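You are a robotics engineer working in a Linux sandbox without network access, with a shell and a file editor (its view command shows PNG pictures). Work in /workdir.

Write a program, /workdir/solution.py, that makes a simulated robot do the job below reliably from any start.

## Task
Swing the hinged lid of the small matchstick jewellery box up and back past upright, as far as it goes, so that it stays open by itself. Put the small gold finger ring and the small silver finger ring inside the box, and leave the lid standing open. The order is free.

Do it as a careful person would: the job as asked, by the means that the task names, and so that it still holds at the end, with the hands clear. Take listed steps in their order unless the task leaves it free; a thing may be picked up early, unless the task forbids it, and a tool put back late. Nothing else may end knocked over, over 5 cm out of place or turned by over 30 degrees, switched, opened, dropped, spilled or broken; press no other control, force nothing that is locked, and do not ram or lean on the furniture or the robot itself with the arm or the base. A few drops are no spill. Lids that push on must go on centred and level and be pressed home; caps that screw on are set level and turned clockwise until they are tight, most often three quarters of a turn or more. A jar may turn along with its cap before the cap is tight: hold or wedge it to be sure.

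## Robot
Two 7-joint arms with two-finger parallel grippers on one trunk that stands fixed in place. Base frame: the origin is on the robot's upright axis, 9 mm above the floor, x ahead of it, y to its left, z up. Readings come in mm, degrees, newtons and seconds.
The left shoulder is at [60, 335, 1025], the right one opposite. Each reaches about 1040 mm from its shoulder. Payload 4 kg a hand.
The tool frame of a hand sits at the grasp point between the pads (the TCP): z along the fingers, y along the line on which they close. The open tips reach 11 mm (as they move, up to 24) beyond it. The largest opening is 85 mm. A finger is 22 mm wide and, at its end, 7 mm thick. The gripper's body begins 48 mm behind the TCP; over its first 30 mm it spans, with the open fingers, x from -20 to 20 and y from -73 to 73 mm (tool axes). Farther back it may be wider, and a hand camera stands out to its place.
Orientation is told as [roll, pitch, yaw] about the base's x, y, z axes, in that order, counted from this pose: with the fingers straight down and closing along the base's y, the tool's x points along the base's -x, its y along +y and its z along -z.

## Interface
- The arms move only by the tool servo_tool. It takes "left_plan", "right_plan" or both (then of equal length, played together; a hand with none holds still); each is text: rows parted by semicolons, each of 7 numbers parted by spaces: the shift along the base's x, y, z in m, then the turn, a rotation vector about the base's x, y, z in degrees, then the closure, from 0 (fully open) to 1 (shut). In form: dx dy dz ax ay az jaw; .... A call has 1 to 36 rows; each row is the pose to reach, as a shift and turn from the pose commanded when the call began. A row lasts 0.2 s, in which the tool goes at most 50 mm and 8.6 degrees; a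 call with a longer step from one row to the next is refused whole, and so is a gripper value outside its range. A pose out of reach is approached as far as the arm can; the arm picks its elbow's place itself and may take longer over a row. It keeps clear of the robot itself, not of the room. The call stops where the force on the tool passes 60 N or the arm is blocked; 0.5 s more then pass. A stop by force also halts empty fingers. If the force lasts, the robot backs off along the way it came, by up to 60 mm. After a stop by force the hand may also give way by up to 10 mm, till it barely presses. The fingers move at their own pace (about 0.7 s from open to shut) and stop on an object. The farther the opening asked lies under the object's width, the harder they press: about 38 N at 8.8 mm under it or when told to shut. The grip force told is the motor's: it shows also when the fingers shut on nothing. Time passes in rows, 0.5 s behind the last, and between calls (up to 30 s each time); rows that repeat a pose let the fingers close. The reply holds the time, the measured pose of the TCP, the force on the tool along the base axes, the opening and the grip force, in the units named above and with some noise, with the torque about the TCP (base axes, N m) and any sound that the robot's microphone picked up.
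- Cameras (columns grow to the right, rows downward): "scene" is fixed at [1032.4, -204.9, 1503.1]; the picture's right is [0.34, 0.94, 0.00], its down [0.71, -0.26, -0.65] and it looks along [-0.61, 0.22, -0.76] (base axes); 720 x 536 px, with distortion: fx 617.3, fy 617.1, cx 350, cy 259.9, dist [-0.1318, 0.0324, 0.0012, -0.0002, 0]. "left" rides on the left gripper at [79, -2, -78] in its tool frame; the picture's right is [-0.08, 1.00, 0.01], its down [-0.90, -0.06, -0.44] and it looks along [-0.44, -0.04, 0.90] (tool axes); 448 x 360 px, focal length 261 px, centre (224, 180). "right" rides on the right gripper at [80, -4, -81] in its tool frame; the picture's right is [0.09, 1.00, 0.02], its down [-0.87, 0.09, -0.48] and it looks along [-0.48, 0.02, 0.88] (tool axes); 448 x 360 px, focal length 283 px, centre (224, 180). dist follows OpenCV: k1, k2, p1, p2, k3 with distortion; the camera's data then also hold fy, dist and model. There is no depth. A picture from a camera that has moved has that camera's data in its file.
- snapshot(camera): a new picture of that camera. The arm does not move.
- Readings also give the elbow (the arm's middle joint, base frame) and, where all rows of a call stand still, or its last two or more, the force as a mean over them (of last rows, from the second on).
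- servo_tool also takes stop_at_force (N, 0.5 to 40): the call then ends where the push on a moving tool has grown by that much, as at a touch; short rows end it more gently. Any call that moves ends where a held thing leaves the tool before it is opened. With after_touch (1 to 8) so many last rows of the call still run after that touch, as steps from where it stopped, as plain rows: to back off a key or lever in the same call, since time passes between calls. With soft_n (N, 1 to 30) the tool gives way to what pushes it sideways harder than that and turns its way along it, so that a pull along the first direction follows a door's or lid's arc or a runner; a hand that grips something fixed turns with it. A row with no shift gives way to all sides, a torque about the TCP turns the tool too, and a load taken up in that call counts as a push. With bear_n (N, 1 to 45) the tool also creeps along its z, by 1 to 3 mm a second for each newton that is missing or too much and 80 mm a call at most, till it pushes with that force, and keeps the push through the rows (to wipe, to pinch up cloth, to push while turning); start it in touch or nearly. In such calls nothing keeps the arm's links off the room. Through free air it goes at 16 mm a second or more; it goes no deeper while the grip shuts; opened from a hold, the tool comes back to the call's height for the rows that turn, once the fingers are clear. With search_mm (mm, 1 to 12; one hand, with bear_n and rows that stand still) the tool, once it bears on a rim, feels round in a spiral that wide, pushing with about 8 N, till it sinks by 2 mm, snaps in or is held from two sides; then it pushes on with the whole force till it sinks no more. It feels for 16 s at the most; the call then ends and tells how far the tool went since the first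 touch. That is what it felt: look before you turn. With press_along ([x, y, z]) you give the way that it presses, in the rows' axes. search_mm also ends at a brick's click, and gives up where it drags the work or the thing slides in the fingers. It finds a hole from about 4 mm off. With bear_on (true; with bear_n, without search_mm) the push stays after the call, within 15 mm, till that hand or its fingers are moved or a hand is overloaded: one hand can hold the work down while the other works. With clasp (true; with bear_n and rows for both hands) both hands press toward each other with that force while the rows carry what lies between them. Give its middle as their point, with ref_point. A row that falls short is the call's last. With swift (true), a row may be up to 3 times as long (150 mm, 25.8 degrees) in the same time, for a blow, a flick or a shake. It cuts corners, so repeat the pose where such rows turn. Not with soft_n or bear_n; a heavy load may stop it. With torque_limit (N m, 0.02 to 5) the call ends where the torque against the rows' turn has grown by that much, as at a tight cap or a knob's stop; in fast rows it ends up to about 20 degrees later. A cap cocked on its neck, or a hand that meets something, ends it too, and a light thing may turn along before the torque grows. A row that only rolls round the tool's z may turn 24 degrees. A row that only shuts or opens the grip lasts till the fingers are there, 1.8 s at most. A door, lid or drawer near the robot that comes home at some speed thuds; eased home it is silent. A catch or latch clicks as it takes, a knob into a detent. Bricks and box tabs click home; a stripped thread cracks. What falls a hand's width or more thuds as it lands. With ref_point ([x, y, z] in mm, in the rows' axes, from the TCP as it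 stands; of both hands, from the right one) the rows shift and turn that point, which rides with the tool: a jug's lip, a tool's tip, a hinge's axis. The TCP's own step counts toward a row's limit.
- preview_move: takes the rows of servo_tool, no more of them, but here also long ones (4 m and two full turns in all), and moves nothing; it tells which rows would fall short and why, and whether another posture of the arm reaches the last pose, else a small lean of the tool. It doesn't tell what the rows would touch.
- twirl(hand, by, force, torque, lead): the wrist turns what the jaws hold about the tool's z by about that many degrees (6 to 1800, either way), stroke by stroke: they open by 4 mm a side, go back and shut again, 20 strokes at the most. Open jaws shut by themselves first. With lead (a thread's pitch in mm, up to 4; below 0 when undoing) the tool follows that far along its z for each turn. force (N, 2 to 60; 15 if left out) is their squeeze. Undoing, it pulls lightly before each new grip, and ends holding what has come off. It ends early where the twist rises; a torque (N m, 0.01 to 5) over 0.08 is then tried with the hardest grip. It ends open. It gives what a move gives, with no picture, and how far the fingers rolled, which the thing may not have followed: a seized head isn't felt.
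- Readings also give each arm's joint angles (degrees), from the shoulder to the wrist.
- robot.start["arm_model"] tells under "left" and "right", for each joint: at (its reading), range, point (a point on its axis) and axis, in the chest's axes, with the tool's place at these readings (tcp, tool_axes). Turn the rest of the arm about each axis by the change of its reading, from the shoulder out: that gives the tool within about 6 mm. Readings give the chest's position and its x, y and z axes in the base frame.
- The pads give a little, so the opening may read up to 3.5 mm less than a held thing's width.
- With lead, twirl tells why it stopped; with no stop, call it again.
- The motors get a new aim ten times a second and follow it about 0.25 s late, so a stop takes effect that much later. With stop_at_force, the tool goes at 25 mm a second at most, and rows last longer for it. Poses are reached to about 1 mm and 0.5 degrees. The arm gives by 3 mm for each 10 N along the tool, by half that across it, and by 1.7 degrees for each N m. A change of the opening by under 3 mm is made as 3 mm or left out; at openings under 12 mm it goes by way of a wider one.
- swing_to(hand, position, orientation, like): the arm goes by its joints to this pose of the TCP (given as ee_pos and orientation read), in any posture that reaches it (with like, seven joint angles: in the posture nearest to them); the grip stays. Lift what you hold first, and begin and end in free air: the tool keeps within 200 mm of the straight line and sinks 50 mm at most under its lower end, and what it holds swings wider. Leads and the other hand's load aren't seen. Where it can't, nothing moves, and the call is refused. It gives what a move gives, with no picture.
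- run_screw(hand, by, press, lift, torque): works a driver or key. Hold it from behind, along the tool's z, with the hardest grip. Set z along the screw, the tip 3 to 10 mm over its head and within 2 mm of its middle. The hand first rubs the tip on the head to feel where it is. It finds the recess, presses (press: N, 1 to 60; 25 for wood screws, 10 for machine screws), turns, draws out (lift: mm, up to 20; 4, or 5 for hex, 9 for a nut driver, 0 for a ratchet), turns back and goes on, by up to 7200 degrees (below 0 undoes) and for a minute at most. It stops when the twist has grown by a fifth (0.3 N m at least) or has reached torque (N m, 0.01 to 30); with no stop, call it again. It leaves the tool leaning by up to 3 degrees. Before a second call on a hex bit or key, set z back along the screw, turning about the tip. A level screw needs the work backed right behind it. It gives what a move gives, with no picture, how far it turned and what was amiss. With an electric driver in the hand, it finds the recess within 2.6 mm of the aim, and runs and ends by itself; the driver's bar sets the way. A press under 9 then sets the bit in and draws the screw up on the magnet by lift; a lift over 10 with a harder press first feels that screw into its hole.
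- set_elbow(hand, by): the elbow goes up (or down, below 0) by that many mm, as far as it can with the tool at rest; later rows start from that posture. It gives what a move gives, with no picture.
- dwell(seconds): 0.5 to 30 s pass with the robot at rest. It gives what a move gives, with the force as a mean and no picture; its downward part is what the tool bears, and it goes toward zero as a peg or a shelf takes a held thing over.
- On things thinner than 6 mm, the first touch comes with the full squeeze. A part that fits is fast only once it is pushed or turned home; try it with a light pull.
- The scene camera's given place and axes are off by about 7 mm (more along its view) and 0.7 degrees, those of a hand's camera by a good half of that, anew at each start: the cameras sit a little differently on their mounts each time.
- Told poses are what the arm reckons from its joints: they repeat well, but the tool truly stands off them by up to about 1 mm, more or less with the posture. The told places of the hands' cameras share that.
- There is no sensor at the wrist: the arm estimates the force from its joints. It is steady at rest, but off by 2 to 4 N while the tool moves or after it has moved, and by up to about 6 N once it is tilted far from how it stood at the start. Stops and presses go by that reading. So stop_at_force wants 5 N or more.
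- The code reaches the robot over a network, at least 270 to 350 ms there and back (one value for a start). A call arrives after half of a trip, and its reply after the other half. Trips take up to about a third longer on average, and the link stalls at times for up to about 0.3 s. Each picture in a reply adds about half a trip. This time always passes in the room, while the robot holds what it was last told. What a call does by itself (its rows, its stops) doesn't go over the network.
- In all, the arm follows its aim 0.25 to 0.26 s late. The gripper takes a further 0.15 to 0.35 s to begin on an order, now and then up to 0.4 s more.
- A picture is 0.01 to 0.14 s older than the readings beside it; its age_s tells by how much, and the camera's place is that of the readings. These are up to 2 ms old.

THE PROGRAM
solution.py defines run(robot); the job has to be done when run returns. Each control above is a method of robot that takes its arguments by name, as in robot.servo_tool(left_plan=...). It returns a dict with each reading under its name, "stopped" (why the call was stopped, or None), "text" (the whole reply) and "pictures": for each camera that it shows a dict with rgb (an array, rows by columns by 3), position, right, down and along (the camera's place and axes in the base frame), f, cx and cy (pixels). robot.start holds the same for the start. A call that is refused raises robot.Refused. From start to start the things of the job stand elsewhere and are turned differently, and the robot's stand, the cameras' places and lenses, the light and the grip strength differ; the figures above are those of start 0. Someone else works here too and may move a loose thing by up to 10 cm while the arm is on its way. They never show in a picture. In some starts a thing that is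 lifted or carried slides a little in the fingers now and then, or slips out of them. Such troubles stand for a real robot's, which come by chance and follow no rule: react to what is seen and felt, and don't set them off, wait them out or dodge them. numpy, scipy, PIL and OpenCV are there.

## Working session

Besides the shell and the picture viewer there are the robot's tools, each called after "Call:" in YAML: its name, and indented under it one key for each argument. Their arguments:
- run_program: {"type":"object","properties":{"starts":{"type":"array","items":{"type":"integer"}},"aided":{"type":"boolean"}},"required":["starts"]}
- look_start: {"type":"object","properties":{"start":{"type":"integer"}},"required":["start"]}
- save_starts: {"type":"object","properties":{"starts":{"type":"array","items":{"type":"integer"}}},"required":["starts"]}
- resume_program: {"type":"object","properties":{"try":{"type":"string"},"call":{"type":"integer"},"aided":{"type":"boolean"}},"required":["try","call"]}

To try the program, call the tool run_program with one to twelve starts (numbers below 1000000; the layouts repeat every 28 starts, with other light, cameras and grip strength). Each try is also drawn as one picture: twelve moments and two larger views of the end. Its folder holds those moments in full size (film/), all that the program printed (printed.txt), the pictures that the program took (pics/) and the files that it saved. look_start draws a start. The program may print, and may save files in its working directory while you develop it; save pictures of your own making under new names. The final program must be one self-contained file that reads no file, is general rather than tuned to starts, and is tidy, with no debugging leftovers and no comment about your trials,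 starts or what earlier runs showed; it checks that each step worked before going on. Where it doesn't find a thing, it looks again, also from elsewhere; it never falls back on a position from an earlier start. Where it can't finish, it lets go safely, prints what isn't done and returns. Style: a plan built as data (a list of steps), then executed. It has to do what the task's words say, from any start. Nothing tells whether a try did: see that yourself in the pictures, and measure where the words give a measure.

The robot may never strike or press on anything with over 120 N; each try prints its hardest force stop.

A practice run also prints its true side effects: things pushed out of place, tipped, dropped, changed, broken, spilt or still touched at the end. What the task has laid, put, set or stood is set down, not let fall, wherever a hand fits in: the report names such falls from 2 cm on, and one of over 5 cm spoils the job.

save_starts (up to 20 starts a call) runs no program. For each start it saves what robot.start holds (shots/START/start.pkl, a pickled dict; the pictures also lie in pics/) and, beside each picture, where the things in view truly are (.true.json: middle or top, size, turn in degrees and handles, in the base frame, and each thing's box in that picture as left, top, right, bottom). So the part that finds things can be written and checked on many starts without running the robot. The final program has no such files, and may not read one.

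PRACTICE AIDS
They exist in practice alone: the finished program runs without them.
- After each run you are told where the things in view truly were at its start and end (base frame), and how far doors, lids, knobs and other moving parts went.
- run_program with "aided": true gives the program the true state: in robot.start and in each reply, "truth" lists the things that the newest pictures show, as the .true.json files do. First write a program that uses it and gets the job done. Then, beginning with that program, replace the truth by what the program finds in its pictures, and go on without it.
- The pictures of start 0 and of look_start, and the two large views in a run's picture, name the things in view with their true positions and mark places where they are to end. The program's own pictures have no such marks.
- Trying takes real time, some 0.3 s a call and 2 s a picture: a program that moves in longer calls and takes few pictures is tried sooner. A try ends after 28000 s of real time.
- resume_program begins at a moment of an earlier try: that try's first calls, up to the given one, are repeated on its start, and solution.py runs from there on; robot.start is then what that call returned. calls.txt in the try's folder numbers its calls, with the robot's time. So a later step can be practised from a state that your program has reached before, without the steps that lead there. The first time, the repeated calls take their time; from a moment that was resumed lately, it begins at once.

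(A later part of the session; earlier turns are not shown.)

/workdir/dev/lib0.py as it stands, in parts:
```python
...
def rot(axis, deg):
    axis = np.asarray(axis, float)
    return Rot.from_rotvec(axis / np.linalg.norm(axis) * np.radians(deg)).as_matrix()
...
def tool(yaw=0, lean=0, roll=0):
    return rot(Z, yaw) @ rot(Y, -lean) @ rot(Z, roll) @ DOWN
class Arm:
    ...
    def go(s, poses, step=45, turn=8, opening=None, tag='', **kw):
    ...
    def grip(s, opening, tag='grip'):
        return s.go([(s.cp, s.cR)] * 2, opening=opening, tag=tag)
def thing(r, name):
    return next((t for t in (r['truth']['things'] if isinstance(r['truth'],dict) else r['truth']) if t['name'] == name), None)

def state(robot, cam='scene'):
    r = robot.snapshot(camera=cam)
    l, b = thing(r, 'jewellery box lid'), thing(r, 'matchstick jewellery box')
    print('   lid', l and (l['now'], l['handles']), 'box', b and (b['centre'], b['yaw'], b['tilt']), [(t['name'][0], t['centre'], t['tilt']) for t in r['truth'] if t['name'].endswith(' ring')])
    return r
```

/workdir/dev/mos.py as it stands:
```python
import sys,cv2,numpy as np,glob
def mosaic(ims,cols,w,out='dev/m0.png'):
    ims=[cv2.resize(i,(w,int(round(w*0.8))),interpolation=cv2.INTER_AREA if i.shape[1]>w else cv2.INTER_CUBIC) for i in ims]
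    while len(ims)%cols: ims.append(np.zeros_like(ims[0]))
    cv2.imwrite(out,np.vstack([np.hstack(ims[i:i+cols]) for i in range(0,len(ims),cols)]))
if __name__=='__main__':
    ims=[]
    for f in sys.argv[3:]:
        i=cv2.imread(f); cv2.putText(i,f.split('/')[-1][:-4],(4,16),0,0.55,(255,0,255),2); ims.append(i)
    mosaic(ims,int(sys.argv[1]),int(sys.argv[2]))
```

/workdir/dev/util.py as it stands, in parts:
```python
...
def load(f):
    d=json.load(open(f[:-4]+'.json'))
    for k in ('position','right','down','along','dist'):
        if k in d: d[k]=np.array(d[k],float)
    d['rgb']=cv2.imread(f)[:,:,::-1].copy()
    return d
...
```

```bash
cd /workdir && cat > dev/kin.py <<'E'
import sys; sys.path.insert(0,'dev')
from lib0 import *
M=pickle.load(open('shots/0/start.pkl','rb'))['arm_model']
def fk(side,q):
    m=M[side]; R=np.eye(3); t=np.zeros(3); pts=[];axs=[]
    for i in range(7):
        p=np.array(m['point'][i]); a=np.array(m['axis'][i])
        pts.append(R@p+t+[0,0,1024.7]); axs.append(R@a)
        Ri=rot(a,q[i]-m['at'][i]); t=R@(p-Ri@p)+t; R=R@Ri
    return R@m['tcp']+t+[0,0,1024.7], R@np.array(m['tool_axes']).T, np.array(pts), np.array(axs)
if __name__=='__main__':
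    for s in M:
        P=np.array(M[s]['point']); print(np.linalg.norm(P[3]-P[1]),np.linalg.norm(P[5]-P[3]),np.linalg.norm(M[s]['tcp']-P[5]))
    print(fk('right',[5.5, 58.0, -54.0, 49.4, 43.3, 88.4, 130.6])[:2])
    for bx,by,yaw in ((665,0,0),(705,0,0),(700,-90,-7),(700,70,4),(750,0,0)):
      for eps in (0,5,10):
        out=[]
        for al in (0,20,30,40,50,60,70,80):
            best=None
            for th in range(60,111):
                b=np.array([-np.cos(np.radians(al))*np.cos(np.radians(eps)),-np.sin(np.radians(al))*np.cos(np.radians(eps)),np.sin(np.radians(eps))])
                w=np.array([-61.5,0,20])+b*327
                w=rot(Z,yaw)@(rot(Y,th)@w+[37.5,0,0])+[bx,by,800]
                if np.linalg.norm(w-[60,-335,1025])<728: best=th
            out.append(best)
        print(bx,by,yaw,eps,out)
E
python3 dev/kin.py
```

```text
420.78366175506386 314.3982824380566 309.50006462034867
420.8627923682492 314.40003180661415 309.50016155084637
(array([636.65679451, -85.31069975, 936.28656712]), array([[-0.99455162,  0.10413728, -0.00482965],
       [ 0.1041537 ,  0.99455631, -0.00327529],
       [ 0.00446191, -0.00376039, -0.99998306]]))
665 0 0 0 [84, 92, 95, 99, 102, 106, 110, 110]
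665 0 0 5 [80, 87, 91, 93, 96, 99, 101, 103]
665 0 0 10 [76, 83, 86, 88, 90, 91, 91, 90]
705 0 0 0 [78, 86, 89, 91, 94, 96, 97, 98]
705 0 0 5 [74, 81, 84, 86, 87, 88, 88, 84]
705 0 0 10 [70, 77, 79, 81, 81, 81, 79, 73]
700 -90 -7 0 [85, 93, 96, 99, 103, 106, 110, 110]
700 -90 -7 5 [81, 88, 91, 94, 96, 99, 101, 103]
700 -90 -7 10 [77, 84, 86, 88, 90, 91, 91, 90]
700 70 4 0 [73, 81, 84, 86, 88, 89, 90, 87]
700 70 4 5 [69, 77, 79, 81, 82, 82, 80, 74]
700 70 4 10 [65, 72, 74, 76, 76, 75, 72, 63]
750 0 0 0 [72, 79, 81, 83, 84, 84, 82, 76]
750 0 0 5 [68, 74, 76, 78, 78, 77, 73, 64]
750 0 0 10 [63, 70, 72, 72, 72, 70, 65, None]
```

```bash
cd /workdir && cat >> dev/lib0.py <<'E'
def tipz(w): return 24 - 57.15 + np.sqrt(57.15**2 - (w/2 - 6)**2)
E
cat dev/lib0.py > solution.py && cat >> solution.py <<'E'
def run(robot):
    lid = thing(robot.start, 'jewellery box lid'); box = thing(robot.start, 'matchstick jewellery box')
    yaw = box['yaw'] + 90
    piv = np.array(lid['pivot']); B = rot(Z, yaw)
    a = Arm(robot, 'right')
    W = 30
    def pose(u, h, lean):
        R = tool(yaw, lean, -90)
        s = -np.sign(R[2, 1])
        return piv + B @ [-u, -26, h] - R @ [0, s * W / 2, tipz(W)], R
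    a.go([pose(110, 120, 30)], opening=W); state(robot, 'right')
    a.go([pose(100, 30, 60), pose(90, -7, 60)]); state(robot, 'right')
    a.go([pose(77, -7, 60)], step=3); state(robot, 'right')
    a.go([pose(74, -7, 60)], step=1); state(robot, 'right')
    a.go([pose(74.3, 9, 60)], step=2); state(robot, 'right')
    def arc(t):
        r = np.interp(t, [7, 30], [74.8, 52]); return pose(r * np.cos(np.radians(t)), r * np.sin(np.radians(t)), np.interp(t, [10, 30, 80], [60, 55, 20]))
    for t0, t1 in ((7, 30), (30, 60), (60, 80), (80,86), (86, 92), (92, 100), (100, 106)):
        a.go([arc(t) for t in np.linspace(t0, t1, 7)[1:]], step=5); state(robot, 'right')
    state(robot)
    a.go([(a.cp - a.cR[:, 2] * 60, a.cR)], step=10); state(robot, 'right')
    a.go([(a.cp + [-60,0,30], tool(yaw, 15))]); state(robot, 'right'); state(robot)
E
```

```text
(no output)
```

Call:
run_program:
  starts: [0]
  aided: true

```text
start 0: the program ran to its end; ended at 42 s after 30 calls; force stops 0; side effects: none; picture: runs/004_start0/film.png
truly, at the start (base frame, mm): jewellery box lid middle [679.0, -89.0, 796.0], turned to -0.0 degrees (shut 0.0, open 110.0); gold ring middle [573.0, 271.0, 752.0], turned 57.0 degrees; jewellery box top [681.0, -89.0, 755.0], turned -96.0 degrees; silver ring middle [681.0, -198.0, 753.0], turned -70.0 degrees; matchstick jewellery box middle [681.0, -89.0, 772.0], turned -96.0 degrees; bangle middle [680.0, 213.0, 753.0], turned -96.0 degrees
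truly, at the end (base frame, mm): jewellery box lid middle [681.0, -89.0, 796.0], turned to -0.0 degrees (shut 0.0, open 110.0); gold ring middle [573.0, 271.0, 752.0], turned 57.0 degrees; jewellery box top [683.0, -89.0, 755.0], turned -95.0 degrees; silver ring middle [681.0, -198.0, 753.0], turned -70.0 degrees; matchstick jewellery box middle [683.0, -89.0, 772.0], turned -95.0 degrees; glue brush middle [868.0, -227.0, 755.0], turned 0.0 degrees; card strip middle [894.0, -27.0, 751.0], its own corners [[859.0, -9.0, 751.0], [860.0, -46.0, 751.0], [928.0, -45.0, 751.0], [927.0, -8.0, 751.0]], 100% lying open; matchstick gable middle [911.0, -82.0, 753.0], turned -96.0 degrees; long matchstick panel middle [888.0, 54.0, 754.0], turned -96.0 degrees; varnish brush middle [813.0, -382.0, 757.0], turned 0.0 degrees; bangle middle [680.0, 213.0, 753.0], turned -96.0 degrees; glue dish middle [987.0, -310.0, 764.0], turned -78.0 degrees; pencil middle [1040.0, -149.0, 755.0], turned -76.0 degrees; tweezers middle [944.0, 195.0, 755.0], turned 40.0 degrees; paint brush middle [867.0, -446.0, 756.0], turned 23.0 degrees
truly, parts that move: jewellery box lid turns from 0 (shut) to 110 (open) degrees: -0 at the start, -0 to -0 on the way, -0 at the end; tweezer leg turns from 0 (shut) to 4 (open) degrees: -0 at the start, -0 to -0 on the way, -0 at the end
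-0.13, 0.08] open 30.3 0.1 J [51.2, 62.3, 68.9, 71.2, 121.2, -61.2, -83.3] None 
   lid (-0.0, [[659.0, -86.0, 807.0]]) box ([683.0, -89.0, 772.0], -95.0, 0) [('g', [573.0, 271.0, 752.0], 0), ('s', [681.0, -198.0, 753.0], 0)]
 right t 26.8 p [ 717.4 -118.1  871.9] err [-0.4  0.   0. ] [-0.1 -0.2 -0.1] F [-1.2 -0.4  1.2] T [0.02, 0.07, 0.01] open 30.3 0.1 J [50.5, 62.6, 68.7, 70.0, 121.1, -61.5, -83.6] None 
   lid (-0.0, [[659.0, -86.0, 807.0]]) box ([683.0, -89.0, 772.0], -95.0, 0) [('g', [573.0, 271.0, 752.0], 0), ('s', [681.0, -198.0, 753.0], 0)]
 right t 29.3 p [ 723.5 -118.7  872.3] err [ 0.3 -0.   0.3] [-0.1 -0.2 -0.1] F [-0.1 -1.7  1.5] T [0.34, 0.27, 0.08] open 30.3 0.0 J [49.6, 63.0, 68.7, 68.4, 121.2, -62.1, -84.1] None 
   lid (-0.0, [[659.0, -86.0, 807.0]]) box ([683.0, -89.0, 772.0], -95.0, 0) [('g', [573.0, 271.0, 752.0], 0), ('s', [681.0, -198.0, 753.0], 0)]
 right t 31.8 p [ 730.5 -119.3  870.8] err [ 0.1  0.1 -0.4] [-0.1 -0.2 -0.1] F [-2.5  1.4  2.5] T [-0.1, -0.09, -0.25] open 30.3 0.1 J [48.5, 63.6, 68.4, 66.7, 121.1, -62.6, -84.6] None 
   lid (-0.0, [[659.0, -86.0, 807.0]]) box ([683.0, -89.0, 772.0], -95.0, 0) [('g', [573.0, 271.0, 752.0], 0), ('s', [681.0, -198.0, 753.0], 0)]
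 right t 34.3 p [ 736.  -120.1  870.4] err [ 0.4 -0.1  0.4] [-0.1 -0.2 -0.1] F [-2.3  0.6  2. ] T [0.01, 0.01, -0.21] open 30.3 0.0 J [47.8, 64.0, 68.3, 65.4, 121.1, -63.0, -85.1] None 
   lid (-0.0, [[659.0, -86.0, 807.0]]) box ([683.0, -89.0, 772.0], -95.0, 0) [('g', [573.0, 271.0, 752.0], 0), ('s', [681.0, -198.0, 753.0], 0)]
   lid (-0.0, [[659.0, -86.0, 807.0]]) box ([683.0, -89.0, 772.0], -95.0, 0) [('g', [573.0, 271.0, 752.0], 0), ('s', [681.0, -198.0, 753.0], 0)]
 right t 37.3 p [ 715.6 -118.4  926.7] err [ 0.4 -0.5  0.3] [-0.1 -0.2 -0.1] F [-2.6 -0.5  1.5] T [0.27, -0.13, -0.1] open 30.3 0.0 J [50.4, 58.9, 71.1, 66.4, 124.5, -67.1, -85.9] None 
   lid (-0.0, [[659.0, -86.0, 807.0]]) box ([683.0, -89.0, 772.0], -95.0, 0) [('g', [573.0, 271.0, 752.0], 0), ('s', [681.0, -198.0, 753.0], 0)]
 right t 41.1 p [ 656.1 -118.1  956.5] err [ 0.9 -0.2  0.1] [-0.2 -0.1  0.1] F [-0.4  1.3 -0.2] T [-0.13, 0.16, -0.2] open 30.3 0.0 J [49.9, 46.8, 56.4, 70.9, 143.1, -65.9, -3.2] None 
   lid (-0.0, [[659.0, -86.0, 807.0]]) box ([683.0, -89.0, 772.0], -95.0, 0) [('g', [573.0, 271.0, 752.0], 0), ('s', [681.0, -198.0, 753.0], 0)]
   lid (-0.0, [[659.0, -86.0, 807.0]]) box ([683.0, -89.0, 772.0], -95.0, 0) [('g', [573.0, 271.0, 752.0], 0), ('s', [681.0, -198.0, 753.0], 0)]
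```

```bash
cd /workdir && head -14 runs/004_start0/printed.txt | cut -c1-200; python3 dev/mos.py 3 448 $(ls runs/004_start0/pics/*right.png | sed -n 2,7p)
```

```text
 right t 3.3 p [ 607.6 -106.5  941.4] err [0.4 0.  0.7] [ 0.   0.2 -0.1] F [-1.2 -0.6 -0.1] T [0.18, -0.07, -0.04] open 30.3 0.0 J [25.9, 29.6, -7.9, 95.8, 38.4, 36.6, 24.2] None 
   lid (-0.0, [[657.0, -86.0, 807.0]]) box ([681.0, -89.0, 772.0], -96.0, 0) [('g', [573.0, 271.0, 752.0], 0), ('s', [681.0, -198.0, 753.0], 0)]
 right t 6.8 p [ 613.6 -106.3  811.1] err [0.4 0.8 0.5] [ 0.1 -0.2 -0.1] F [-2.1 -1.4  1.9] T [0.34, -0.16, 0.07] open 30.3 0.0 J [87.3, 87.9, 77.9, 120.2, 36.0, -31.0, -30.5] None 
   lid (-0.0, [[657.0, -86.0, 807.0]]) box ([681.0, -89.0, 772.0], -96.0, 0) [('g', [573.0, 271.0, 752.0], 0), ('s', [681.0, -198.0, 753.0], 0)]
 right t 9.1 p [ 626.5 -108.4  811.1] err [0.4 0.1 0.5] [ 0.   0.  -0.1] F [-2.9 -2.8  0.4] T [0.35, -0.24, 0.2] open 30.3 0.0 J [85.4, 87.5, 77.8, 118.5, 36.3, -31.0, -30.0] None 
   lid (-0.0, [[657.0, -86.0, 807.0]]) box ([681.0, -89.0, 772.0], -96.0, 0) [('g', [573.0, 271.0, 752.0], 0), ('s', [681.0, -198.0, 753.0], 0)]
 right t 11.2 p [ 628.4 -108.9  810.9] err [-0.7 -0.1  0.3] [ 0.   0.  -0.1] F [-4.3 -0.7  1.9] T [0.2, -0.2, 0.01] open 30.3 0.1 J [85.1, 87.5, 77.9, 118.3, 36.3, -31.1, -29.9] None 
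   lid (-0.0, [[657.0, -86.0, 807.0]]) box ([681.0, -89.0, 772.0], -96.0, 0) [('g', [573.0, 271.0, 752.0], 0), ('s', [681.0, -198.0, 753.0], 0)]
 right t 14.3 p [ 629.3 -108.6  826.6] err [ 0.5  0.2 -0. ] [ 0.   0.  -0.1] F [-3.1 -1.7 -0.7] T [0.23, -0.41, -0.04] open 30.3 0.1 J [85.0, 84.9, 78.5, 118.5, 38.1, -30.5, -29.1] None 
   lid (-0.0, [[659.0, -86.0, 807.0]]) box ([683.0, -89.0, 772.0], -95.0, 0) [('g', [573.0, 271.0, 752.0], 0), ('s', [681.0, -198.0, 753.0], 0)]
 right t 18.0 p [ 660.4 -111.7  844.9] err [0.3 0.4 0.3] [ 0.2 -0.  -0. ] F [-1.7 -0.6  2.1] T [0.32, 0.13, -0.02] open 30.3 0.0 J [78.0, 74.9, 75.9, 112.6, 50.6, -27.9, -29.9] None 
   lid (-0.0, [[659.0, -86.0, 807.0]]) box ([683.0, -89.0, 772.0], -95.0, 0) [('g', [573.0, 271.0, 752.0], 0), ('s', [681.0, -198.0, 753.0], 0)]
 right t 21.8 p [ 689.  -114.6  865.6] err [ 0.2  0.5 -0.1] [-0.2  0.1  0.2] F [-3.8  0.   1.7] T [0.18, -0.21, 0.02] open 30.3 0.0 J [62.8, 59.7, 68.6, 92.1, 110.9, -37.6, -71.4] None 
   lid (-0.0, [[659.0, -86.0, 807.0]]) box ([683.0, -89.0, 772.0], -95.0, 0) [('g', [573.0, 271.0, 752.0], 0), ('s', [681.0, -198.0, 753.0], 0)]
```

View /workdir/dev/m0.png

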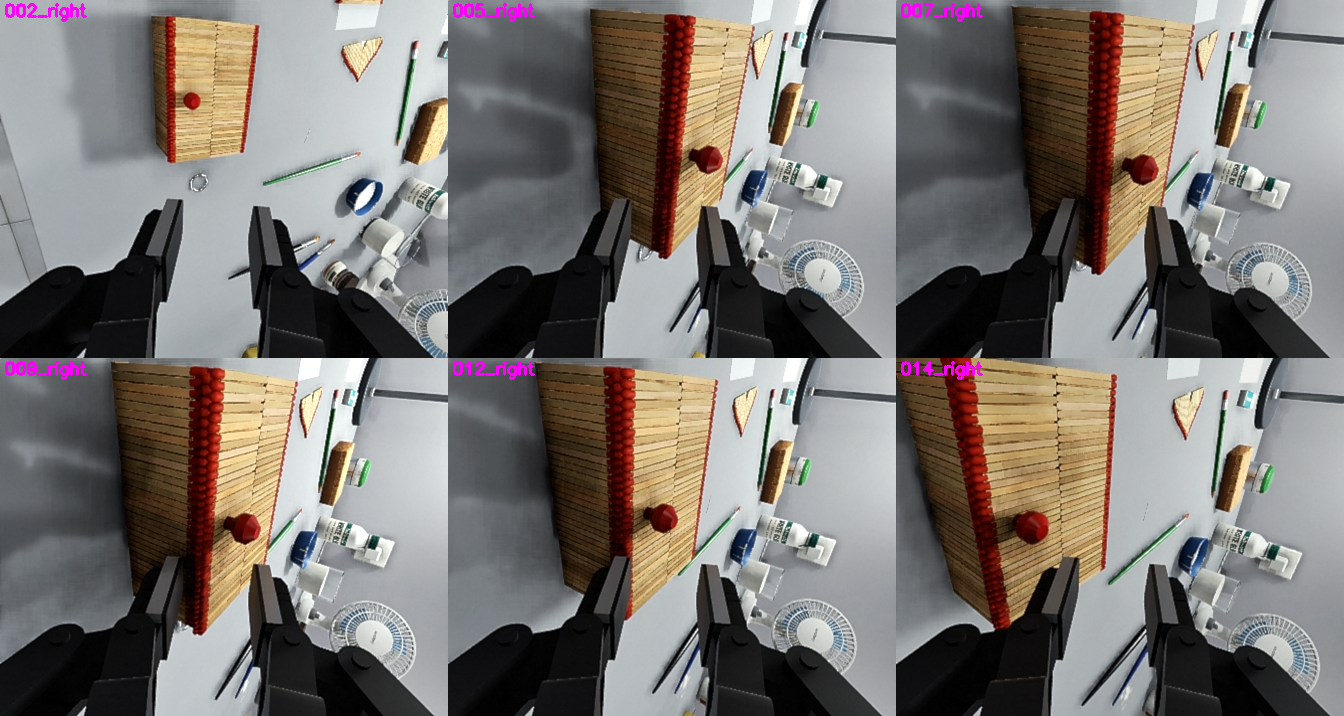

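```bash
cd /workdir && cat dev/lib0.py > solution.py && cat >> solution.py <<'E'
def run(robot):
    lid = thing(robot.start, 'jewellery box lid'); box = thing(robot.start, 'matchstick jewellery box')
    yaw = box['yaw'] + 90
    piv = np.array(lid['pivot']); B = rot(Z, yaw)
    a = Arm(robot, 'right')
    W = 45
    def pose(u, h, lean):
        R = tool(yaw, lean, -90)
        s = -np.sign(R[2, 1])
        return piv + B @ [-u, 0, h] - R @ [0, s * W / 2, tipz(W)], R
    a.go([pose(110, 120, 30)], opening=W)
    a.go([pose(100, 30, 60), pose(90, -8, 60)])
    a.go([pose(77, -8, 60)], step=3); state(robot, 'right')
    a.go([pose(71, -8, 60)], step=1); state(robot, 'right')
    for h in range(-5, 10):
        a.go([pose(71, h, 60)], step=.5); state(robot, 'right')
    print('.'*1500)
E
```

```text
(no output)
```

Call:
run_program:
  starts: [0]
  aided: true

```text
start 0: the program ran to its end; ended at 38 s after 36 calls; force stops 0; side effects: none; picture: runs/005_start0/film.png
truly, at the start (base frame, mm): jewellery box lid middle [679.0, -89.0, 796.0], turned to -0.0 degrees (shut 0.0, open 110.0); gold ring middle [573.0, 271.0, 752.0], turned 57.0 degrees; jewellery box top [681.0, -89.0, 755.0], turned -96.0 degrees; silver ring middle [681.0, -198.0, 753.0], turned -70.0 degrees; matchstick jewellery box middle [681.0, -89.0, 772.0], turned -96.0 degrees; bangle middle [680.0, 213.0, 753.0], turned -96.0 degrees
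truly, at the end (base frame, mm): jewellery box lid middle [684.0, -89.0, 796.0], turned to -0.0 degrees (shut 0.0, open 110.0); gold ring middle [573.0, 271.0, 752.0], turned 57.0 degrees; jewellery box top [686.0, -89.0, 755.0], turned -96.0 degrees; silver ring middle [681.0, -198.0, 753.0], turned -70.0 degrees; matchstick jewellery box middle [686.0, -89.0, 772.0], turned -96.0 degrees; card strip middle [894.0, -27.0, 751.0], its own corners [[859.0, -9.0, 751.0], [860.0, -46.0, 751.0], [928.0, -45.0, 751.0], [927.0, -8.0, 751.0]], 100% lying open; glue brush middle [868.0, -227.0, 755.0], turned 0.0 degrees; matchstick gable middle [911.0, -82.0, 753.0], turned -96.0 degrees; long matchstick panel middle [888.0, 54.0, 754.0], turned -96.0 degrees; bangle middle [680.0, 213.0, 753.0], turned -96.0 degrees; varnish brush middle [813.0, -382.0, 757.0], turned 0.0 degrees; tweezers middle [944.0, 195.0, 755.0], turned 40.0 degrees; match middle [850.0, 236.0, 752.0], turned -62.0 degrees; match middle [828.0, 255.0, 752.0], turned -73.0 degrees; tweezer leg middle [937.0, 185.0, 754.0], turned to -0.0 degrees (shut 0.0, open 4.0); match middle [898.0, 222.0, 752.0], turned 65.0 degrees
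truly, parts that move: jewellery box lid turns from 0 (shut) to 110 (open) degrees: -0 at the start, -0 to 6 on the way, -0 at the end; tweezer leg turns from 0 (shut) to 4 (open) degrees: -0 at the start, -0 to -0 on the way, -0 at the end
0, -198.0, 753.0], 0)]
 right t 33.8 p [639.9 -83.7 830.5] err [-0.1  0.1  0.2] [-0.1  0.1 -0.2] F [-2.7 -3.1 -1.1] T [0.41, -0.36, 0.3] open 45.2 0.3 J [85.5, 84.5, 79.0, 113.7, 46.0, -26.6, -37.3] None 
   lid (5.3, [[662.0, -87.0, 813.0]]) box ([684.0, -89.0, 772.0], -96.0, 0) [('g', [573.0, 271.0, 752.0], 0), ('s', [681.0, -198.0, 753.0], 0)]
 right t 35.5 p [640.1 -83.6 831.3] err [0.1 0.2 0. ] [-0.1  0.1 -0.2] F [-2.3 -4.  -0.2] T [0.51, -0.21, 0.4] open 45.2 0.1 J [85.5, 84.3, 79.0, 113.8, 46.1, -26.6, -37.2] None 
   lid (6.0, [[662.0, -87.0, 814.0]]) box ([684.0, -89.0, 772.0], -96.0, 0) [('g', [573.0, 271.0, 752.0], 0), ('s', [681.0, -198.0, 753.0], 0)]
 right t 37.2 p [640.1 -83.7 832.2] err [ 0.1  0.1 -0.1] [-0.1  0.1 -0.2] F [-1.7 -2.2 -1.9] T [0.4, -0.36, 0.18] open 45.2 0.0 J [85.5, 84.1, 79.0, 113.8, 46.2, -26.5, -37.2] None 
   lid (-0.0, [[662.0, -87.0, 807.0]]) box ([686.0, -89.0, 772.0], -96.0, 0) [('g', [573.0, 271.0, 752.0], 0), ('s', [681.0, -198.0, 753.0], 0)]
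............................................................................................................................................................................................................................................................................................................................................................................................................................................................................................................................................................................................................................................................................................................................................................................................................................................................................................................................................................................................................................................................................................................................................................................................................................................................................................................................................................................................................................................................................................................................................................
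```

```bash
cd /workdir && cut -c1-100 runs/005_start0/printed.txt | paste - - | sed 's/err.*F/F/; s/\[(.g.*//' ; python3 dev/mos.py 3 448 $(ls runs/005_start0/pics/*right.png | sed -n '3p;6p;9p;11p;13p;16p')
```

```text
 right t 3.3 p [617.4 -81.6 943.4] F [-2.1 -0.6  2.3] T [0.24, 0.
 right t 8.0 p [634.1 -83.4 815.8] F [-2.9 -1.   1.2] T [0.21,	   lid (-0.0, [[657.0, -86.0, 807.0]]) box ([681.0, -89.0, 772.0], -96.0, 0) 
 right t 10.8 p [640.3 -83.8 815.6] F [-4.8 -1.   1.7] T [0.3, -0	   lid (-0.0, [[660.0, -86.0, 807.0]]) box ([684.0, -89.0, 772.0], -96.0, 0) 
 right t 13.2 p [640.  -83.6 817.6] F [-3.3 -1.   0.7] T [0.27	   lid (-0.0, [[660.0, -86.0, 807.0]]) box ([684.0, -89.0, 772.0], -96.0, 0) 
 right t 14.9 p [640.2 -83.7 818.7] F [-3.4 -0.6  0.2] T [0.21	   lid (-0.0, [[660.0, -86.0, 807.0]]) box ([684.0, -89.0, 772.0], -96.0, 0) 
 right t 16.6 p [640.1 -83.8 819.8] F [-2.3 -0.8 -0.2] T [0.19	   lid (-0.0, [[660.0, -86.0, 807.0]]) box ([684.0, -89.0, 772.0], -96.0, 0) 
 right t 18.4 p [640.2 -83.8 820.8] F [-1.4 -0.9  1.4] T [0.27	   lid (-0.0, [[660.0, -87.0, 807.0]]) box ([684.0, -89.0, 772.0], -96.0, 0) 
 right t 20.1 p [640.4 -83.7 822. ] F [-2.1 -0.9 -0.4] T [0.22	   lid (-0.0, [[660.0, -87.0, 807.0]]) box ([684.0, -89.0, 772.0], -96.0, 0) 
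 right t 21.9 p [640.2 -84.  822.7] F [-1.  -1.1 -0.1] T [0.26	   lid (0.1, [[660.0, -87.0, 807.0]]) box ([684.0, -89.0, 772.0], -96.0, 0) 
 right t 23.5 p [640.3 -83.8 823.9] F [-1.6 -1.  -0.1] T [0.25	   lid (0.8, [[660.0, -87.0, 808.0]]) box ([684.0, -89.0, 772.0], -96.0, 0) 
 right t 25.2 p [640.  -84.  825.1] F [-1.  -1.5 -1.1] T [0.32	   lid (1.7, [[661.0, -87.0, 809.0]]) box ([684.0, -89.0, 772.0], -96.0, 0) 
 right t 26.9 p [640.  -83.9 826.2] F [-1.1 -3.3 -0.3] T [0.39	   lid (2.4, [[661.0, -87.0, 810.0]]) box ([684.0, -89.0, 772.0], -96.0, 0) 
 right t 28.7 p [640.2 -83.8 827.1] F [-0.9 -4.7 -0.9] T [0.49	   lid (3.2, [[661.0, -87.0, 811.0]]) box ([684.0, -89.0, 772.0], -96.0, 0) 
 right t 30.4 p [640.  -83.8 828.1] F [-1.2 -2.1 -0.1] T [0.35	   lid (3.9, [[662.0, -87.0, 812.0]]) box ([684.0, -89.0, 772.0], -96.0, 0) 
 right t 32.1 p [640.1 -83.8 828.9] F [-0.8 -3.5 -0.3] T [0.45	   lid (4.6, [[662.0, -87.0, 812.0]]) box ([684.0, -89.0, 772.0], -96.0, 0) 
 right t 33.8 p [639.9 -83.7 830.5] F [-2.7 -3.1 -1.1] T [0.41	   lid (5.3, [[662.0, -87.0, 813.0]]) box ([684.0, -89.0, 772.0], -96.0, 0) 
 right t 35.5 p [640.1 -83.6 831.3] F [-2.3 -4.  -0.2] T [0.51, -	   lid (6.0, [[662.0, -87.0, 814.0]]) box ([684.0, -89.0, 772.0], -96.0, 0) 
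 right t 37.2 p [640.1 -83.7 832.2] F [-1.7 -2.2 -1.9] T [0.4,	   lid (-0.0, [[662.0, -87.0, 807.0]]) box ([686.0, -89.0, 772.0], -96.0, 0) 
....................................................................................................	
```

```bash
cd /workdir && cat dev/lib0.py > solution.py && cat >> solution.py <<'E'
def unit(v): return np.array(v, float) / np.linalg.norm(v)
def run(robot):
    lid = thing(robot.start, 'jewellery box lid'); box = thing(robot.start, 'matchstick jewellery box')
    yaw = box['yaw'] + 90
    piv = np.array(lid['pivot']); B = rot(Z, yaw)
    a = Arm(robot, 'left'); b = Arm(robot, 'right')
    homeA, homeB = (a.p, a.R), (b.p, b.R)
    def kp(th, back=0):
        L = B @ rot(Y, th); R = L @ tool(-40, 48)
        return piv + L @ [-61.5, 0, 16.5] - R @ [5, 0, 18.5 + back], R
    W = 34
    def cp(th, back=0):
        L = rot(Y, th); z = unit([.45, .75, -.48]); n = L @ Z
        x = unit(np.cross(n, z)); y = np.cross(z, x)
        R = B @ np.array([x, y, z]).T
        return piv + B @ L @ [-55, -34, 0] - R @ [0, -W / 2, tipz(W) + back], R
    a.go([kp(0, 80)], opening=32); state(robot, 'left')
    b.go([(cp(42, 100)[0] + [0,0,40], cp(42)[1])], opening=W); state(robot, 'right')
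    a.go([kp(0, 20)]); a.go([kp(0)], step=5, stop_at_force=8); state(robot, 'left')
    a.grip(10)
    a.go([kp(t) for t in range(3, 46, 3)]); state(robot, 'left'); state(robot, 'right')
    b.go([cp(38, 50)]); state(robot, 'right')
    b.go([cp(38, 0)], step=10); state(robot, 'right'); state(robot)
    a.grip(28); state(robot, 'right')
    a.go([kp(45, 40), (kp(45, 60)[0] + [-60, 150, 30], tool(0, 10))])
    for t0, t1 in ((38, 70), (70, 84), (84, 90), (90, 96), (96,104)):
        b.go([cp(t) for t in np.linspace(t0, t1, 7)[1:]], step=8); state(robot, 'right')
    state(robot)
    b.go([cp(104, 70)], step=15); state(robot, 'right')
    b.go([(b.cp + [-50, -50, 50], tool(0, 10))])
    zt = box['foot_top_z'][0]
    for arm, name, off in ((a, 'gold ring', 18), (b, 'silver ring', -18)):
        c = np.array(thing(state(robot), name)['centre']); c[2] = zt
        R = tool(-60 if arm is b else 0, 0)
        g = lambda h: (c + [0, 0, h + tipz(34)], R)
        arm.go([g(150), g(40)], opening=34); state(robot, arm.side)
        arm.go([g(4)], step=15); state(robot, arm.side)
        r = arm.go([g(-6)], step=1, stop_at_force=6); print(r['text'][:200], 'tip', arm.p[2] - tipz(34) - zt)
        arm.grip(18); state(robot, arm.side)
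        arm.go([g(20)], step=8);arm.go([g(150)]); state(robot, arm.side)
        R = tool(yaw, 12)
        d = lambda h: (piv + B @ [-42, off, -38 + h] - R @ [0,0,24], R)
        arm.go([(d(150)[0] + [-50,0,0], R), d(60)]); state(robot, arm.side)
        arm.go([d(7)], step=15); 
        arm.go([d(-3)], step=1, stop_at_force=6); state(robot, arm.side); state(robot)
        arm.grip(28); state(robot, arm.side)
        arm.go([d(60)], step=15); state(robot, arm.side)
        arm.go([(d(150)[0] + [-50,0,0], R)]); state(robot, arm.side)
        arm.go([homeA if arm is a else homeB])
    state(robot)
E
```

```text
(no output)
```

Call:
run_program:
  starts: [0]
  aided: true

```text
start 0: the program ran to its end; ended at 115 s after 82 calls; force stops 0; side effects: none; picture: runs/006_start0/film.png
truly, at the start (base frame, mm): jewellery box lid middle [679.0, -89.0, 796.0], turned to -0.0 degrees (shut 0.0, open 110.0); gold ring middle [573.0, 271.0, 752.0], turned 57.0 degrees; jewellery box top [681.0, -89.0, 755.0], turned -96.0 degrees; silver ring middle [681.0, -198.0, 753.0], turned -70.0 degrees; matchstick jewellery box middle [681.0, -89.0, 772.0], turned -96.0 degrees; bangle middle [680.0, 213.0, 753.0], turned -96.0 degrees
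truly, at the end (base frame, mm): jewellery box lid middle [737.0, -94.0, 829.0], turned to 110.0 degrees (shut 0.0, open 110.0); gold ring middle [678.0, -69.0, 756.0], turned 55.0 degrees; jewellery box top [683.0, -90.0, 755.0], turned -95.0 degrees; silver ring middle [675.0, -105.0, 757.0], turned -14.0 degrees; matchstick jewellery box middle [683.0, -90.0, 772.0], turned -95.0 degrees; bangle middle [680.0, 213.0, 753.0], turned -96.0 degrees
truly, parts that move: jewellery box lid turns from 0 (shut) to 110 (open) degrees: -0 at the start, -0 to 110 on the way, 110 at the end; tweezer leg turns from 0 (shut) to 4 (open) degrees: -0 at the start, -0 to -0 on the way, -0 at the end
.0, -197.0, 902.0], 0)]
 right t 99.5 p [ 670.  -104.6  838.4] err [ 0.6  0.4 -0.1] [-0.2 -0.2  0.3] F [-0.7 -1.1  1.8] T [0.23, -0.05, -0.08] open 23.1 18.2 J [5.1, 55.8, -39.1, 69.4, 45.9, 59.1, 123.9] None 
   lid (110.0, [[755.0, -96.0, 846.0]]) box ([683.0, -90.0, 772.0], -95.0, 0) [('g', [678.0, -69.0, 756.0], 0), ('s', [674.0, -105.0, 817.0], 13)]
 right t 101.6 p [ 668.9 -104.9  785.3] err [-0.5  0.1 -0.2] [-0.2 -0.1  0.3] F [-0.9  1.1  2.4] T [0.01, 0.26, -0.12] open 23.1 18.1 J [5.8, 59.5, -36.5, 71.7, 48.4, 53.4, 121.0] None 
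 right t 104.6 p [ 669.4 -104.7  780.3] err [0.  0.3 4.8] [-0.2 -0.1  0.2] F [-1.   0.1  4.7] T [0.15, 0.26, -0.1] open 23.1 17.3 J [5.9, 60.0, -36.3, 71.7, 48.6, 53.0, 120.9] stopped in row 10 (right hand): the force on the tool changed by as much as was asked; the commanded pose now lies on the row's line, as far along as the tool got 
   lid (110.0, [[755.0, -96.0, 846.0]]) box ([683.0, -90.0, 772.0], -95.0, 0) [('g', [678.0, -69.0, 756.0], 0), ('s', [674.0, -105.0, 759.0], 11)]
   lid (110.0, [[755.0, -96.0, 846.0]]) box ([683.0, -90.0, 772.0], -95.0, 0) [('g', [678.0, -69.0, 756.0], 0), ('s', [674.0, -105.0, 759.0], 11)]
grip right t 107.2 p [ 669.5 -104.6  780.3] err [0.1 0.1 0. ] [0. 0. 0.] F [-0.8  0.2  4. ] T [0.14, 0.26, -0.1] open 28.6 0.1 J [5.9, 60.0, -36.3, 71.7, 48.6, 52.9, 120.9] None 
   lid (110.0, [[755.0, -96.0, 846.0]]) box ([683.0, -90.0, 772.0], -95.0, 0) [('g', [678.0, -69.0, 756.0], 0), ('s', [675.0, -105.0, 757.0], 0)]
 right t 109.3 p [ 669.3 -104.9  838.4] err [-0.1  0.1 -0.1] [-0.1 -0.1  0.2] F [-2.2  1.5 -1.9] T [-0.2, -0.22, -0.21] open 28.6 0.2 J [5.2, 55.7, -38.7, 69.5, 45.5, 58.9, 124.1] None 
   lid (110.0, [[755.0, -96.0, 846.0]]) box ([683.0, -90.0, 772.0], -95.0, 0) [('g', [678.0, -69.0, 756.0], 0), ('s', [675.0, -105.0, 757.0], 0)]
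 right t 111.3 p [ 619.  -105.5  927.9] err [-0.4 -0.5 -0.6] [ 0.3 -0.3  0.2] F [-1.   0.6  2.5] T [-0.03, 0.03, -0.16] open 28.6 0.1 J [3.0, 44.6, -42.5, 75.2, 40.6, 64.1, 123.5] None 
   lid (110.0, [[755.0, -96.0, 846.0]]) box ([683.0, -90.0, 772.0], -95.0, 0) [('g', [678.0, -69.0, 756.0], 0), ('s', [675.0, -105.0, 757.0], 0)]
 right t 113.9 p [ 466.2 -278.5 1048.3] err [-0.2  0.6 -0.2] [ 0.5 -0.4 -0.2] F [ 1.5  2.1 -0.7] T [-0.09, 0.38, -0.02] open 28.6 0.1 J [-33.1, 23.2, -58.0, 88.5, 19.6, 78.8, 153.2] None 
   lid (110.0, [[755.0, -96.0, 846.0]]) box ([683.0, -90.0, 772.0], -95.0, 0) [('g', [678.0, -69.0, 756.0], 0), ('s', [675.0, -105.0, 757.0], 0)]
```

```bash
cd /workdir && sed 's/T \[[^]]*\]//; s/, \[\[[^]]*\]\]//; s/\.0\b//g; s/  */ /g' runs/006_start0/printed.txt | sed 's/\[(.g.*//' | cut -c1-190 | awk '!(/^ lid/ && $0==p){print} /^ lid/{p=$0}'
```

```text
 left t 2.8 p [608.1 -35.3 878.7] err [-0.2 0. -0.4] [ 0.1 0.1 -0.2] F [ 0.4 -3.2 -1.3] open 31.6 0.1 J [26.1, 39.4, -1.3, 107.8, 46, -18.8, 149.2] None 
 lid (-0) box ([681, -89, 772], -96, 0) 
 right t 6.5 p [ 621.2 -208.8 941.3] err [ 0.4 -0.6 0.2] [ 0.2 -0.1 0.1] F [-3.8 -1.5 1.4] open 34.3 0 J [-54.6, 63.1, -71, 111.6, 9, 5.6, 118] None 
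 left t 8.2 p [639.9 -67.5 839.3] err [ 0.6 -0.1 0.3] [ 0. -0. -0.1] F [ 1.6 -3.2 -1.1] open 31.6 0.1 J [28.9, 47.3, 0.3, 99.8, 44.1, -18.8, 149.2] None 
 left t 9.9 p [649.3 -77.9 825.1] err [-0.3 0.2 -0.5] [ 0.1 0. -0. ] F [ 1. -2.8 -1.7] open 31.6 0.1 J [29.7, 49.9, 0.6, 97, 43.7, -18.6, 149] None 
grip left t 12.3 p [649.2 -77.8 825.8] err [-0.4 0.3 0.2] [ 0. -0. -0.] F [ 1. -2.7 -1.7] open 12.9 19.8 J [29.7, 49.8, 0.6, 97, 43.7, -18.6, 149] None 
 left t 17.9 p [692.2 -82.6 865.4] err [-0.6 0. 0.2] [ 0. -0.2 -0. ] F [-0.7 -1.2 -2.7] open 12.9 19.2 J [25.7, 74.9, 33.4, 15.9, 119.1, -90.1, 16.7] None 
 lid (43.3) box ([683, -89, 772], -96, 0) 
 right t 20.1 p [ 643.7 -172.4 874.5] err [-0.6 -0.1 -0.1] [0. 0.1 0.1] F [-3.2 -1.5 3. ] open 34.3 0 J [-45.8, 69.9, -64.3, 109.6, 13.7, -2.7, 120.4] None 
 lid (43.8) box ([684, -89, 772], -96, 1) 
 right t 22.4 p [ 670.9 -137.5 849.9] err [ 0.3 -0.3 -0.6] [-0. 0.2 0. ] F [-4.9 -0.5 1.9] open 34.3 0.1 J [-38.7, 72.5, -61.4, 104.8, 13.9, -5.1, 119.6] None 
 lid (43.5) box ([684, -89, 772], -96, 0) 
 lid (43.4) box ([683, -89, 772], -96, 0) 
grip left t 25 p [692.4 -82.4 865.3] err [-0.4 0.2 0.1] [ 0. -0.2 -0. ] F [ 0.1 -1.6 -3. ] open 27.9 0.1 J [25.7, 74.9, 33.4, 15.9, 119.1, -90.1, 16.7] None 
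 lid (38.5) box ([683, -89, 772], -96, 0) 
 left t 28.3 p [639.5 95.6 948.3] err [-0.5 0.2 0.6] [-0.1 -0.2 0.2] F [1.6 0.1 0.9] open 27.9 0 J [50, 49.1, 57.8, 67.7, 139.4, -72.7, 2.1] None 
 right t 30.5 p [ 698. -145.3 863.5] err [ 0.3 -0.5 -0.4] [ 0. 0.2 -0.1] F [-4.1 -1.1 1.9] open 34.3 0.1 J [-38.4, 72.3, -62.7, 99.4, 2, 0.2, 106.3] None 
 lid (67.1) box ([683, -90, 772], -95, 0) 
 right t 33.1 p [ 711. -147.8 864.6] err [-0.1 0.6 0.4] [ 0. 0. -0.1] F [-4.4 0.1 3.6] open 34.3 0.1 J [-37.7, 72.5, -62.4, 96.6, -3.5, 2.4, 100] None 
 lid (80.6) box ([683, -90, 772], -95, 0) 
 right t 35.6 p [ 717.2 -150. 862.4] err [ 0.4 -0.1 -0.8] [-0.2 0.1 -0. ] F [-3.6 -1. 3.6] open 34.3 0.1 J [-37.3, 72.6, -61.9, 95.2, -5.9, 3.3, 96.9] None 
 lid (87) box ([683, -90, 772], -95, 0) 
 right t 38.1 p [ 722.7 -151.3 861.6] err [0.4 0.1 0.2] [-0. -0. 0.2] F [-2.9 -0.2 2.5] open 34.3 0.1 J [-37.1, 73.1, -61.7, 93.8, -8.4, 4.6, 94] None 
 lid (92.9) box ([683, -90, 772], -95, 0) 
 right t 40.7 p [ 729.3 -153.1 857.8] err [-0. 0.2 -0.1] [-0.1 0.1 0.2] F [-3.6 -1.2 3. ] open 34.3 0.2 J [-36.5, 73.2, -60.9, 92.3, -12.2, 5.6, 89.3] None 
 lid (110) box ([683, -90, 772], -95, 0) 
 right t 43.4 p [ 691.9 -202. 891.5] err [-0.5 0.3 -0.1] [-0.2 0. 0.1] F [-3.1 0.6 0.2] open 34.3 0 J [-45.4, 68.6, -63.2, 98.9, -11.7, 8.5, 88.8] None 
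 right t 48.1 p [ 642.7 -252.7 941.7] err [ 0.3 -0.4 0.1] [-0.1 -0. 0.3] F [-0.4 -0.5 2.7] open 34.3 0.1 J [-17.2, 44.9, -50, 75.7, 40, 66.4, 145.1] None 
 left t 51.3 p [572.5 271.6 813.3] err [-0.5 0.6 -0.6] [-0.1 -0.1 -0.1] F [1.7 0.6 0.6] open 34 0 J [34.7, 50.7, 50, 91.3, 136.2, -59.2, 28.5] None 
 left t 53.3 p [573.2 271.1 777. ] err [ 0.2 0.1 -0.9] [-0.1 -0.1 -0.1] F [0.7 0.4 0.3] open 34 0 J [33.5, 53.8, 47.5, 92.4, 133.4, -55.2, 30.3] None 
SHORT about the tool's z of: [170, -220]
chest position: [0.1, -0.1, 1024.7]
chest axes: [[1, 0, 0], [0, 1, 0], [0, 0, 1]]
stopped in row 8 (left hand): the force on the tool changed by as much as was asked; the commanded pose now lies on the row's line, as far along as the tool got
 left t 56.3 p [573.4 271. 774. ] err [0.4 0. 6.1] [-0.1 -0.1 -0.1] F [0.5 0.1 0.9] open 34 0 J [33.5, 54.1, 47.3, 92.5, 133.3, -54.9, 30.4] stopped in row 8 (left hand): the force on the to
t: 56.3
left_ee_pos: [573.4, 271, 774]
left_orientation: [-0.1, -0.1, -0.1]
left_force: [0.5, 0.1, 0.9]
left_torque: [0.09, 0.26, 0.02]
left_opening: 34
left_gripper_force: 0
left_joint angles tip 0.0686082555006351
grip left t 57.9 p [573.5 271.3 775.1] err [0.1 0.3 1.1] [ 0.1 -0. 0. ] F [0.1 0.6 1.8] open 21.8 17.9 J [33.5, 54, 47.4, 92.4, 133.3, -55, 30.3] None 
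 left t 59.8 p [572.5 271.4 794.3] err [-0.5 0.4 0.4] [-0. -0.2 -0.1] F [ 1.1 0. -1.3] open 21.8 17.9 J [34.2, 52.2, 48.6, 92.1, 134.9, -56.9, 29.3] None 
 left t 61.4 p [572.6 270.7 924.5] err [-0.4 -0.3 0.6] [ 0.1 0.1 -0.1] F [ 2. 0.7 -0.9] open 21.8 17.4 J [36.9, 42.2, 54.9, 83.7, 144.9, -72.4, 21.8] None 
 left t 65.7 p [672.6 -69.1 838.8] err [-0.5 0.1 0.3] [ 0.3 -0. 0.2] F [ 0.7 -0.6 -0.2] open 21.8 17.4 J [50.9, 67.2, 52, 44.4, 135.8, -71.4, -12] None 
 left t 67.9 p [672.4 -69. 785.9] err [-0.7 0.2 0.4] [ 0.3 -0. 0.2] F [1.5 0.9 0.5] open 21.8 17.7 J [51.4, 70.6, 50.9, 47.2, 134, -66, -10.7] None 
 left t 70.7 p [673.1 -69.3 780.9] err [-0. -0.1 5.4] [ 0.1 -0.2 0.2] F [1.6 1.1 5.5] open 21.8 17.6 J [51.5, 71, 50.8, 47.6, 133.7, -65.2, -10.5] None 
grip left t 73.8 p [673. -69.2 780.9] err [-0.1 -0. 5.4] [ 0.1 -0.2 0.2] F [1.3 0.8 0.6] open 27.5 0.1 J [51.5, 70.9, 50.8, 47.6, 133.7, -65.2, -10.5] None 
 left t 76.3 p [672.8 -69.4 839.2] err [-0.3 -0.2 0.7] [0.1 0.2 0.1] F [1.7 1. 0.5] open 27.5 0.1 J [50.7, 67.4, 52.3, 43.8, 135.3, -71.9, -12] None 
 left t 79 p [623. -68.8 927.8] err [-0.1 0.4 -0.7] [0.1 0.2 0.1] F [ 1.6 0.1 -0.4] open 27.5 0.1 J [57, 57.5, 55.2, 51.1, 138.6, -76.3, -11.8] None 
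 left t 82.7 p [ 430.8 161.1 1085.3] err [ 0.5 -0.6 0.1] [ 0.2 0.1 -0. ] F [ 0.8 1.4 -0.9] open 27.5 0.1 J [71.7, 21.1, 68.5, 85.5, 160.6, -86.8, -3.4] None 
 right t 86.2 p [ 681.5 -198.2 814.2] err [ 0.5 -0.2 0.3] [ 0.2 0. -0. ] F [0.7 1.1 3.3] open 34.3 0.1 J [-1, 60.6, -32.3, 57.8, 29.7, 68.8, 92.2] None 
 right t 88.1 p [ 681.3 -197.3 778.4] err [0.3 0.7 0.5] [ 0.3 0.1 -0. ] F [-0.7 0.9 1.1] open 34.3 0 J [-0.8, 63.1, -31.3, 59.2, 30.5, 64.9, 91.5] None 
 right t 91.1 p [ 681.6 -198.1 773.6] err [ 0.6 -0.1 5.7] [ 0.3 0.2 -0. ] F [ 0.6 -0.7 4.7] open 34.7 0.4 J [-0.8, 63.5, -31.2, 59.2, 30.6, 64.5, 91.5] stopped in row 9 (right hand): the for
t: 91.1
left_ee_pos: [430.7, 161.2, 1085.2]
left_orientation: [0.2, 0.1, 0]
left_force: [0.5, 1.5, -1]
left_torque: [-0.17, 0.26, -0.02]
left_opening: 27.5
left_gripper_force: 0
left_joint angle tip -0.33139174449934217
grip right t 92.7 p [ 681.9 -198.1 774.6] err [0.3 0. 1. ] [ 0. -0.1 -0. ] F [ 0.8 -0.3 4.5] open 23.1 17.5 J [-0.8, 63.4, -31.2, 59.2, 30.6, 64.5, 91.5] None 
 right t 94.7 p [ 680.2 -198. 793.9] err [-0.8 0. -0. ] [-0.4 -0.3 0.1] F [1.4 2.2 0.8] open 23.1 17.6 J [-0.5, 61.6, -31.2, 59.3, 30.4, 66.2, 91.2] None 
 right t 96.2 p [ 680.6 -197.4 924.1] err [-0.4 0.6 0.2] [-0. -0.1 0.1] F [-1.4 0.1 2. ] open 23.1 17.9 J [0.4, 54.3, -33.1, 49.2, 26.7, 82.2, 95.1] None 
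 right t 99.5 p [ 670. -104.6 838.4] err [ 0.6 0.4 -0.1] [-0.2 -0.2 0.3] F [-0.7 -1.1 1.8] open 23.1 18.2 J [5.1, 55.8, -39.1, 69.4, 45.9, 59.1, 123.9] None 
 right t 101.6 p [ 668.9 -104.9 785.3] err [-0.5 0.1 -0.2] [-0.2 -0.1 0.3] F [-0.9 1.1 2.4] open 23.1 18.1 J [5.8, 59.5, -36.5, 71.7, 48.4, 53.4, 121] None 
 right t 104.6 p [ 669.4 -104.7 780.3] err [0. 0.3 4.8] [-0.2 -0.1 0.2] F [-1. 0.1 4.7] open 23.1 17.3 J [5.9, 60, -36.3, 71.7, 48.6, 53, 120.9] stopped in row 10 (right hand): the force on 
grip right t 107.2 p [ 669.5 -104.6 780.3] err [0.1 0.1 0. ] [0. 0. 0.] F [-0.8 0.2 4. ] open 28.6 0.1 J [5.9, 60, -36.3, 71.7, 48.6, 52.9, 120.9] None 
 right t 109.3 p [ 669.3 -104.9 838.4] err [-0.1 0.1 -0.1] [-0.1 -0.1 0.2] F [-2.2 1.5 -1.9] open 28.6 0.2 J [5.2, 55.7, -38.7, 69.5, 45.5, 58.9, 124.1] None 
 right t 111.3 p [ 619. -105.5 927.9] err [-0.4 -0.5 -0.6] [ 0.3 -0.3 0.2] F [-1. 0.6 2.5] open 28.6 0.1 J [3, 44.6, -42.5, 75.2, 40.6, 64.1, 123.5] None 
 right t 113.9 p [ 466.2 -278.5 1048.3] err [-0.2 0.6 -0.2] [ 0.5 -0.4 -0.2] F [ 1.5 2.1 -0.7] open 28.6 0.1 J [-33.1, 23.2, -58, 88.5, 19.6, 78.8, 153.2] None 
```

```bash
cd /workdir && ls runs dev && ls runs/006_start0/pics/*.png | xargs -n1 basename | tr '\n' ' '
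```

```text
dev:
kin.py
lib0.py
m0.png
m1.png
mos.py
tab.py
util.py

runs:
002_start0
003_start0
004_start0
005_start0
006_start0
000_left.png 000_right.png 000_scene.png 002_left.png 005_right.png 008_left.png 013_left.png 014_right.png 016_right.png 018_right.png 019_scene.png 021_right.png 025_right.png 027_right.png 030_right.png 032_right.png 035_right.png 036_scene.png 038_right.png 041_scene.png 043_left.png 045_left.png 049_left.png 053_left.png 056_left.png 060_left.png 061_scene.png 063_left.png 065_left.png 068_left.png 071_scene.png 073_right.png 076_right.png 079_right.png 083_right.png 085_right.png 089_right.png 090_scene.png 092_right.png 094_right.png 097_right.png 099_scene.png 
```

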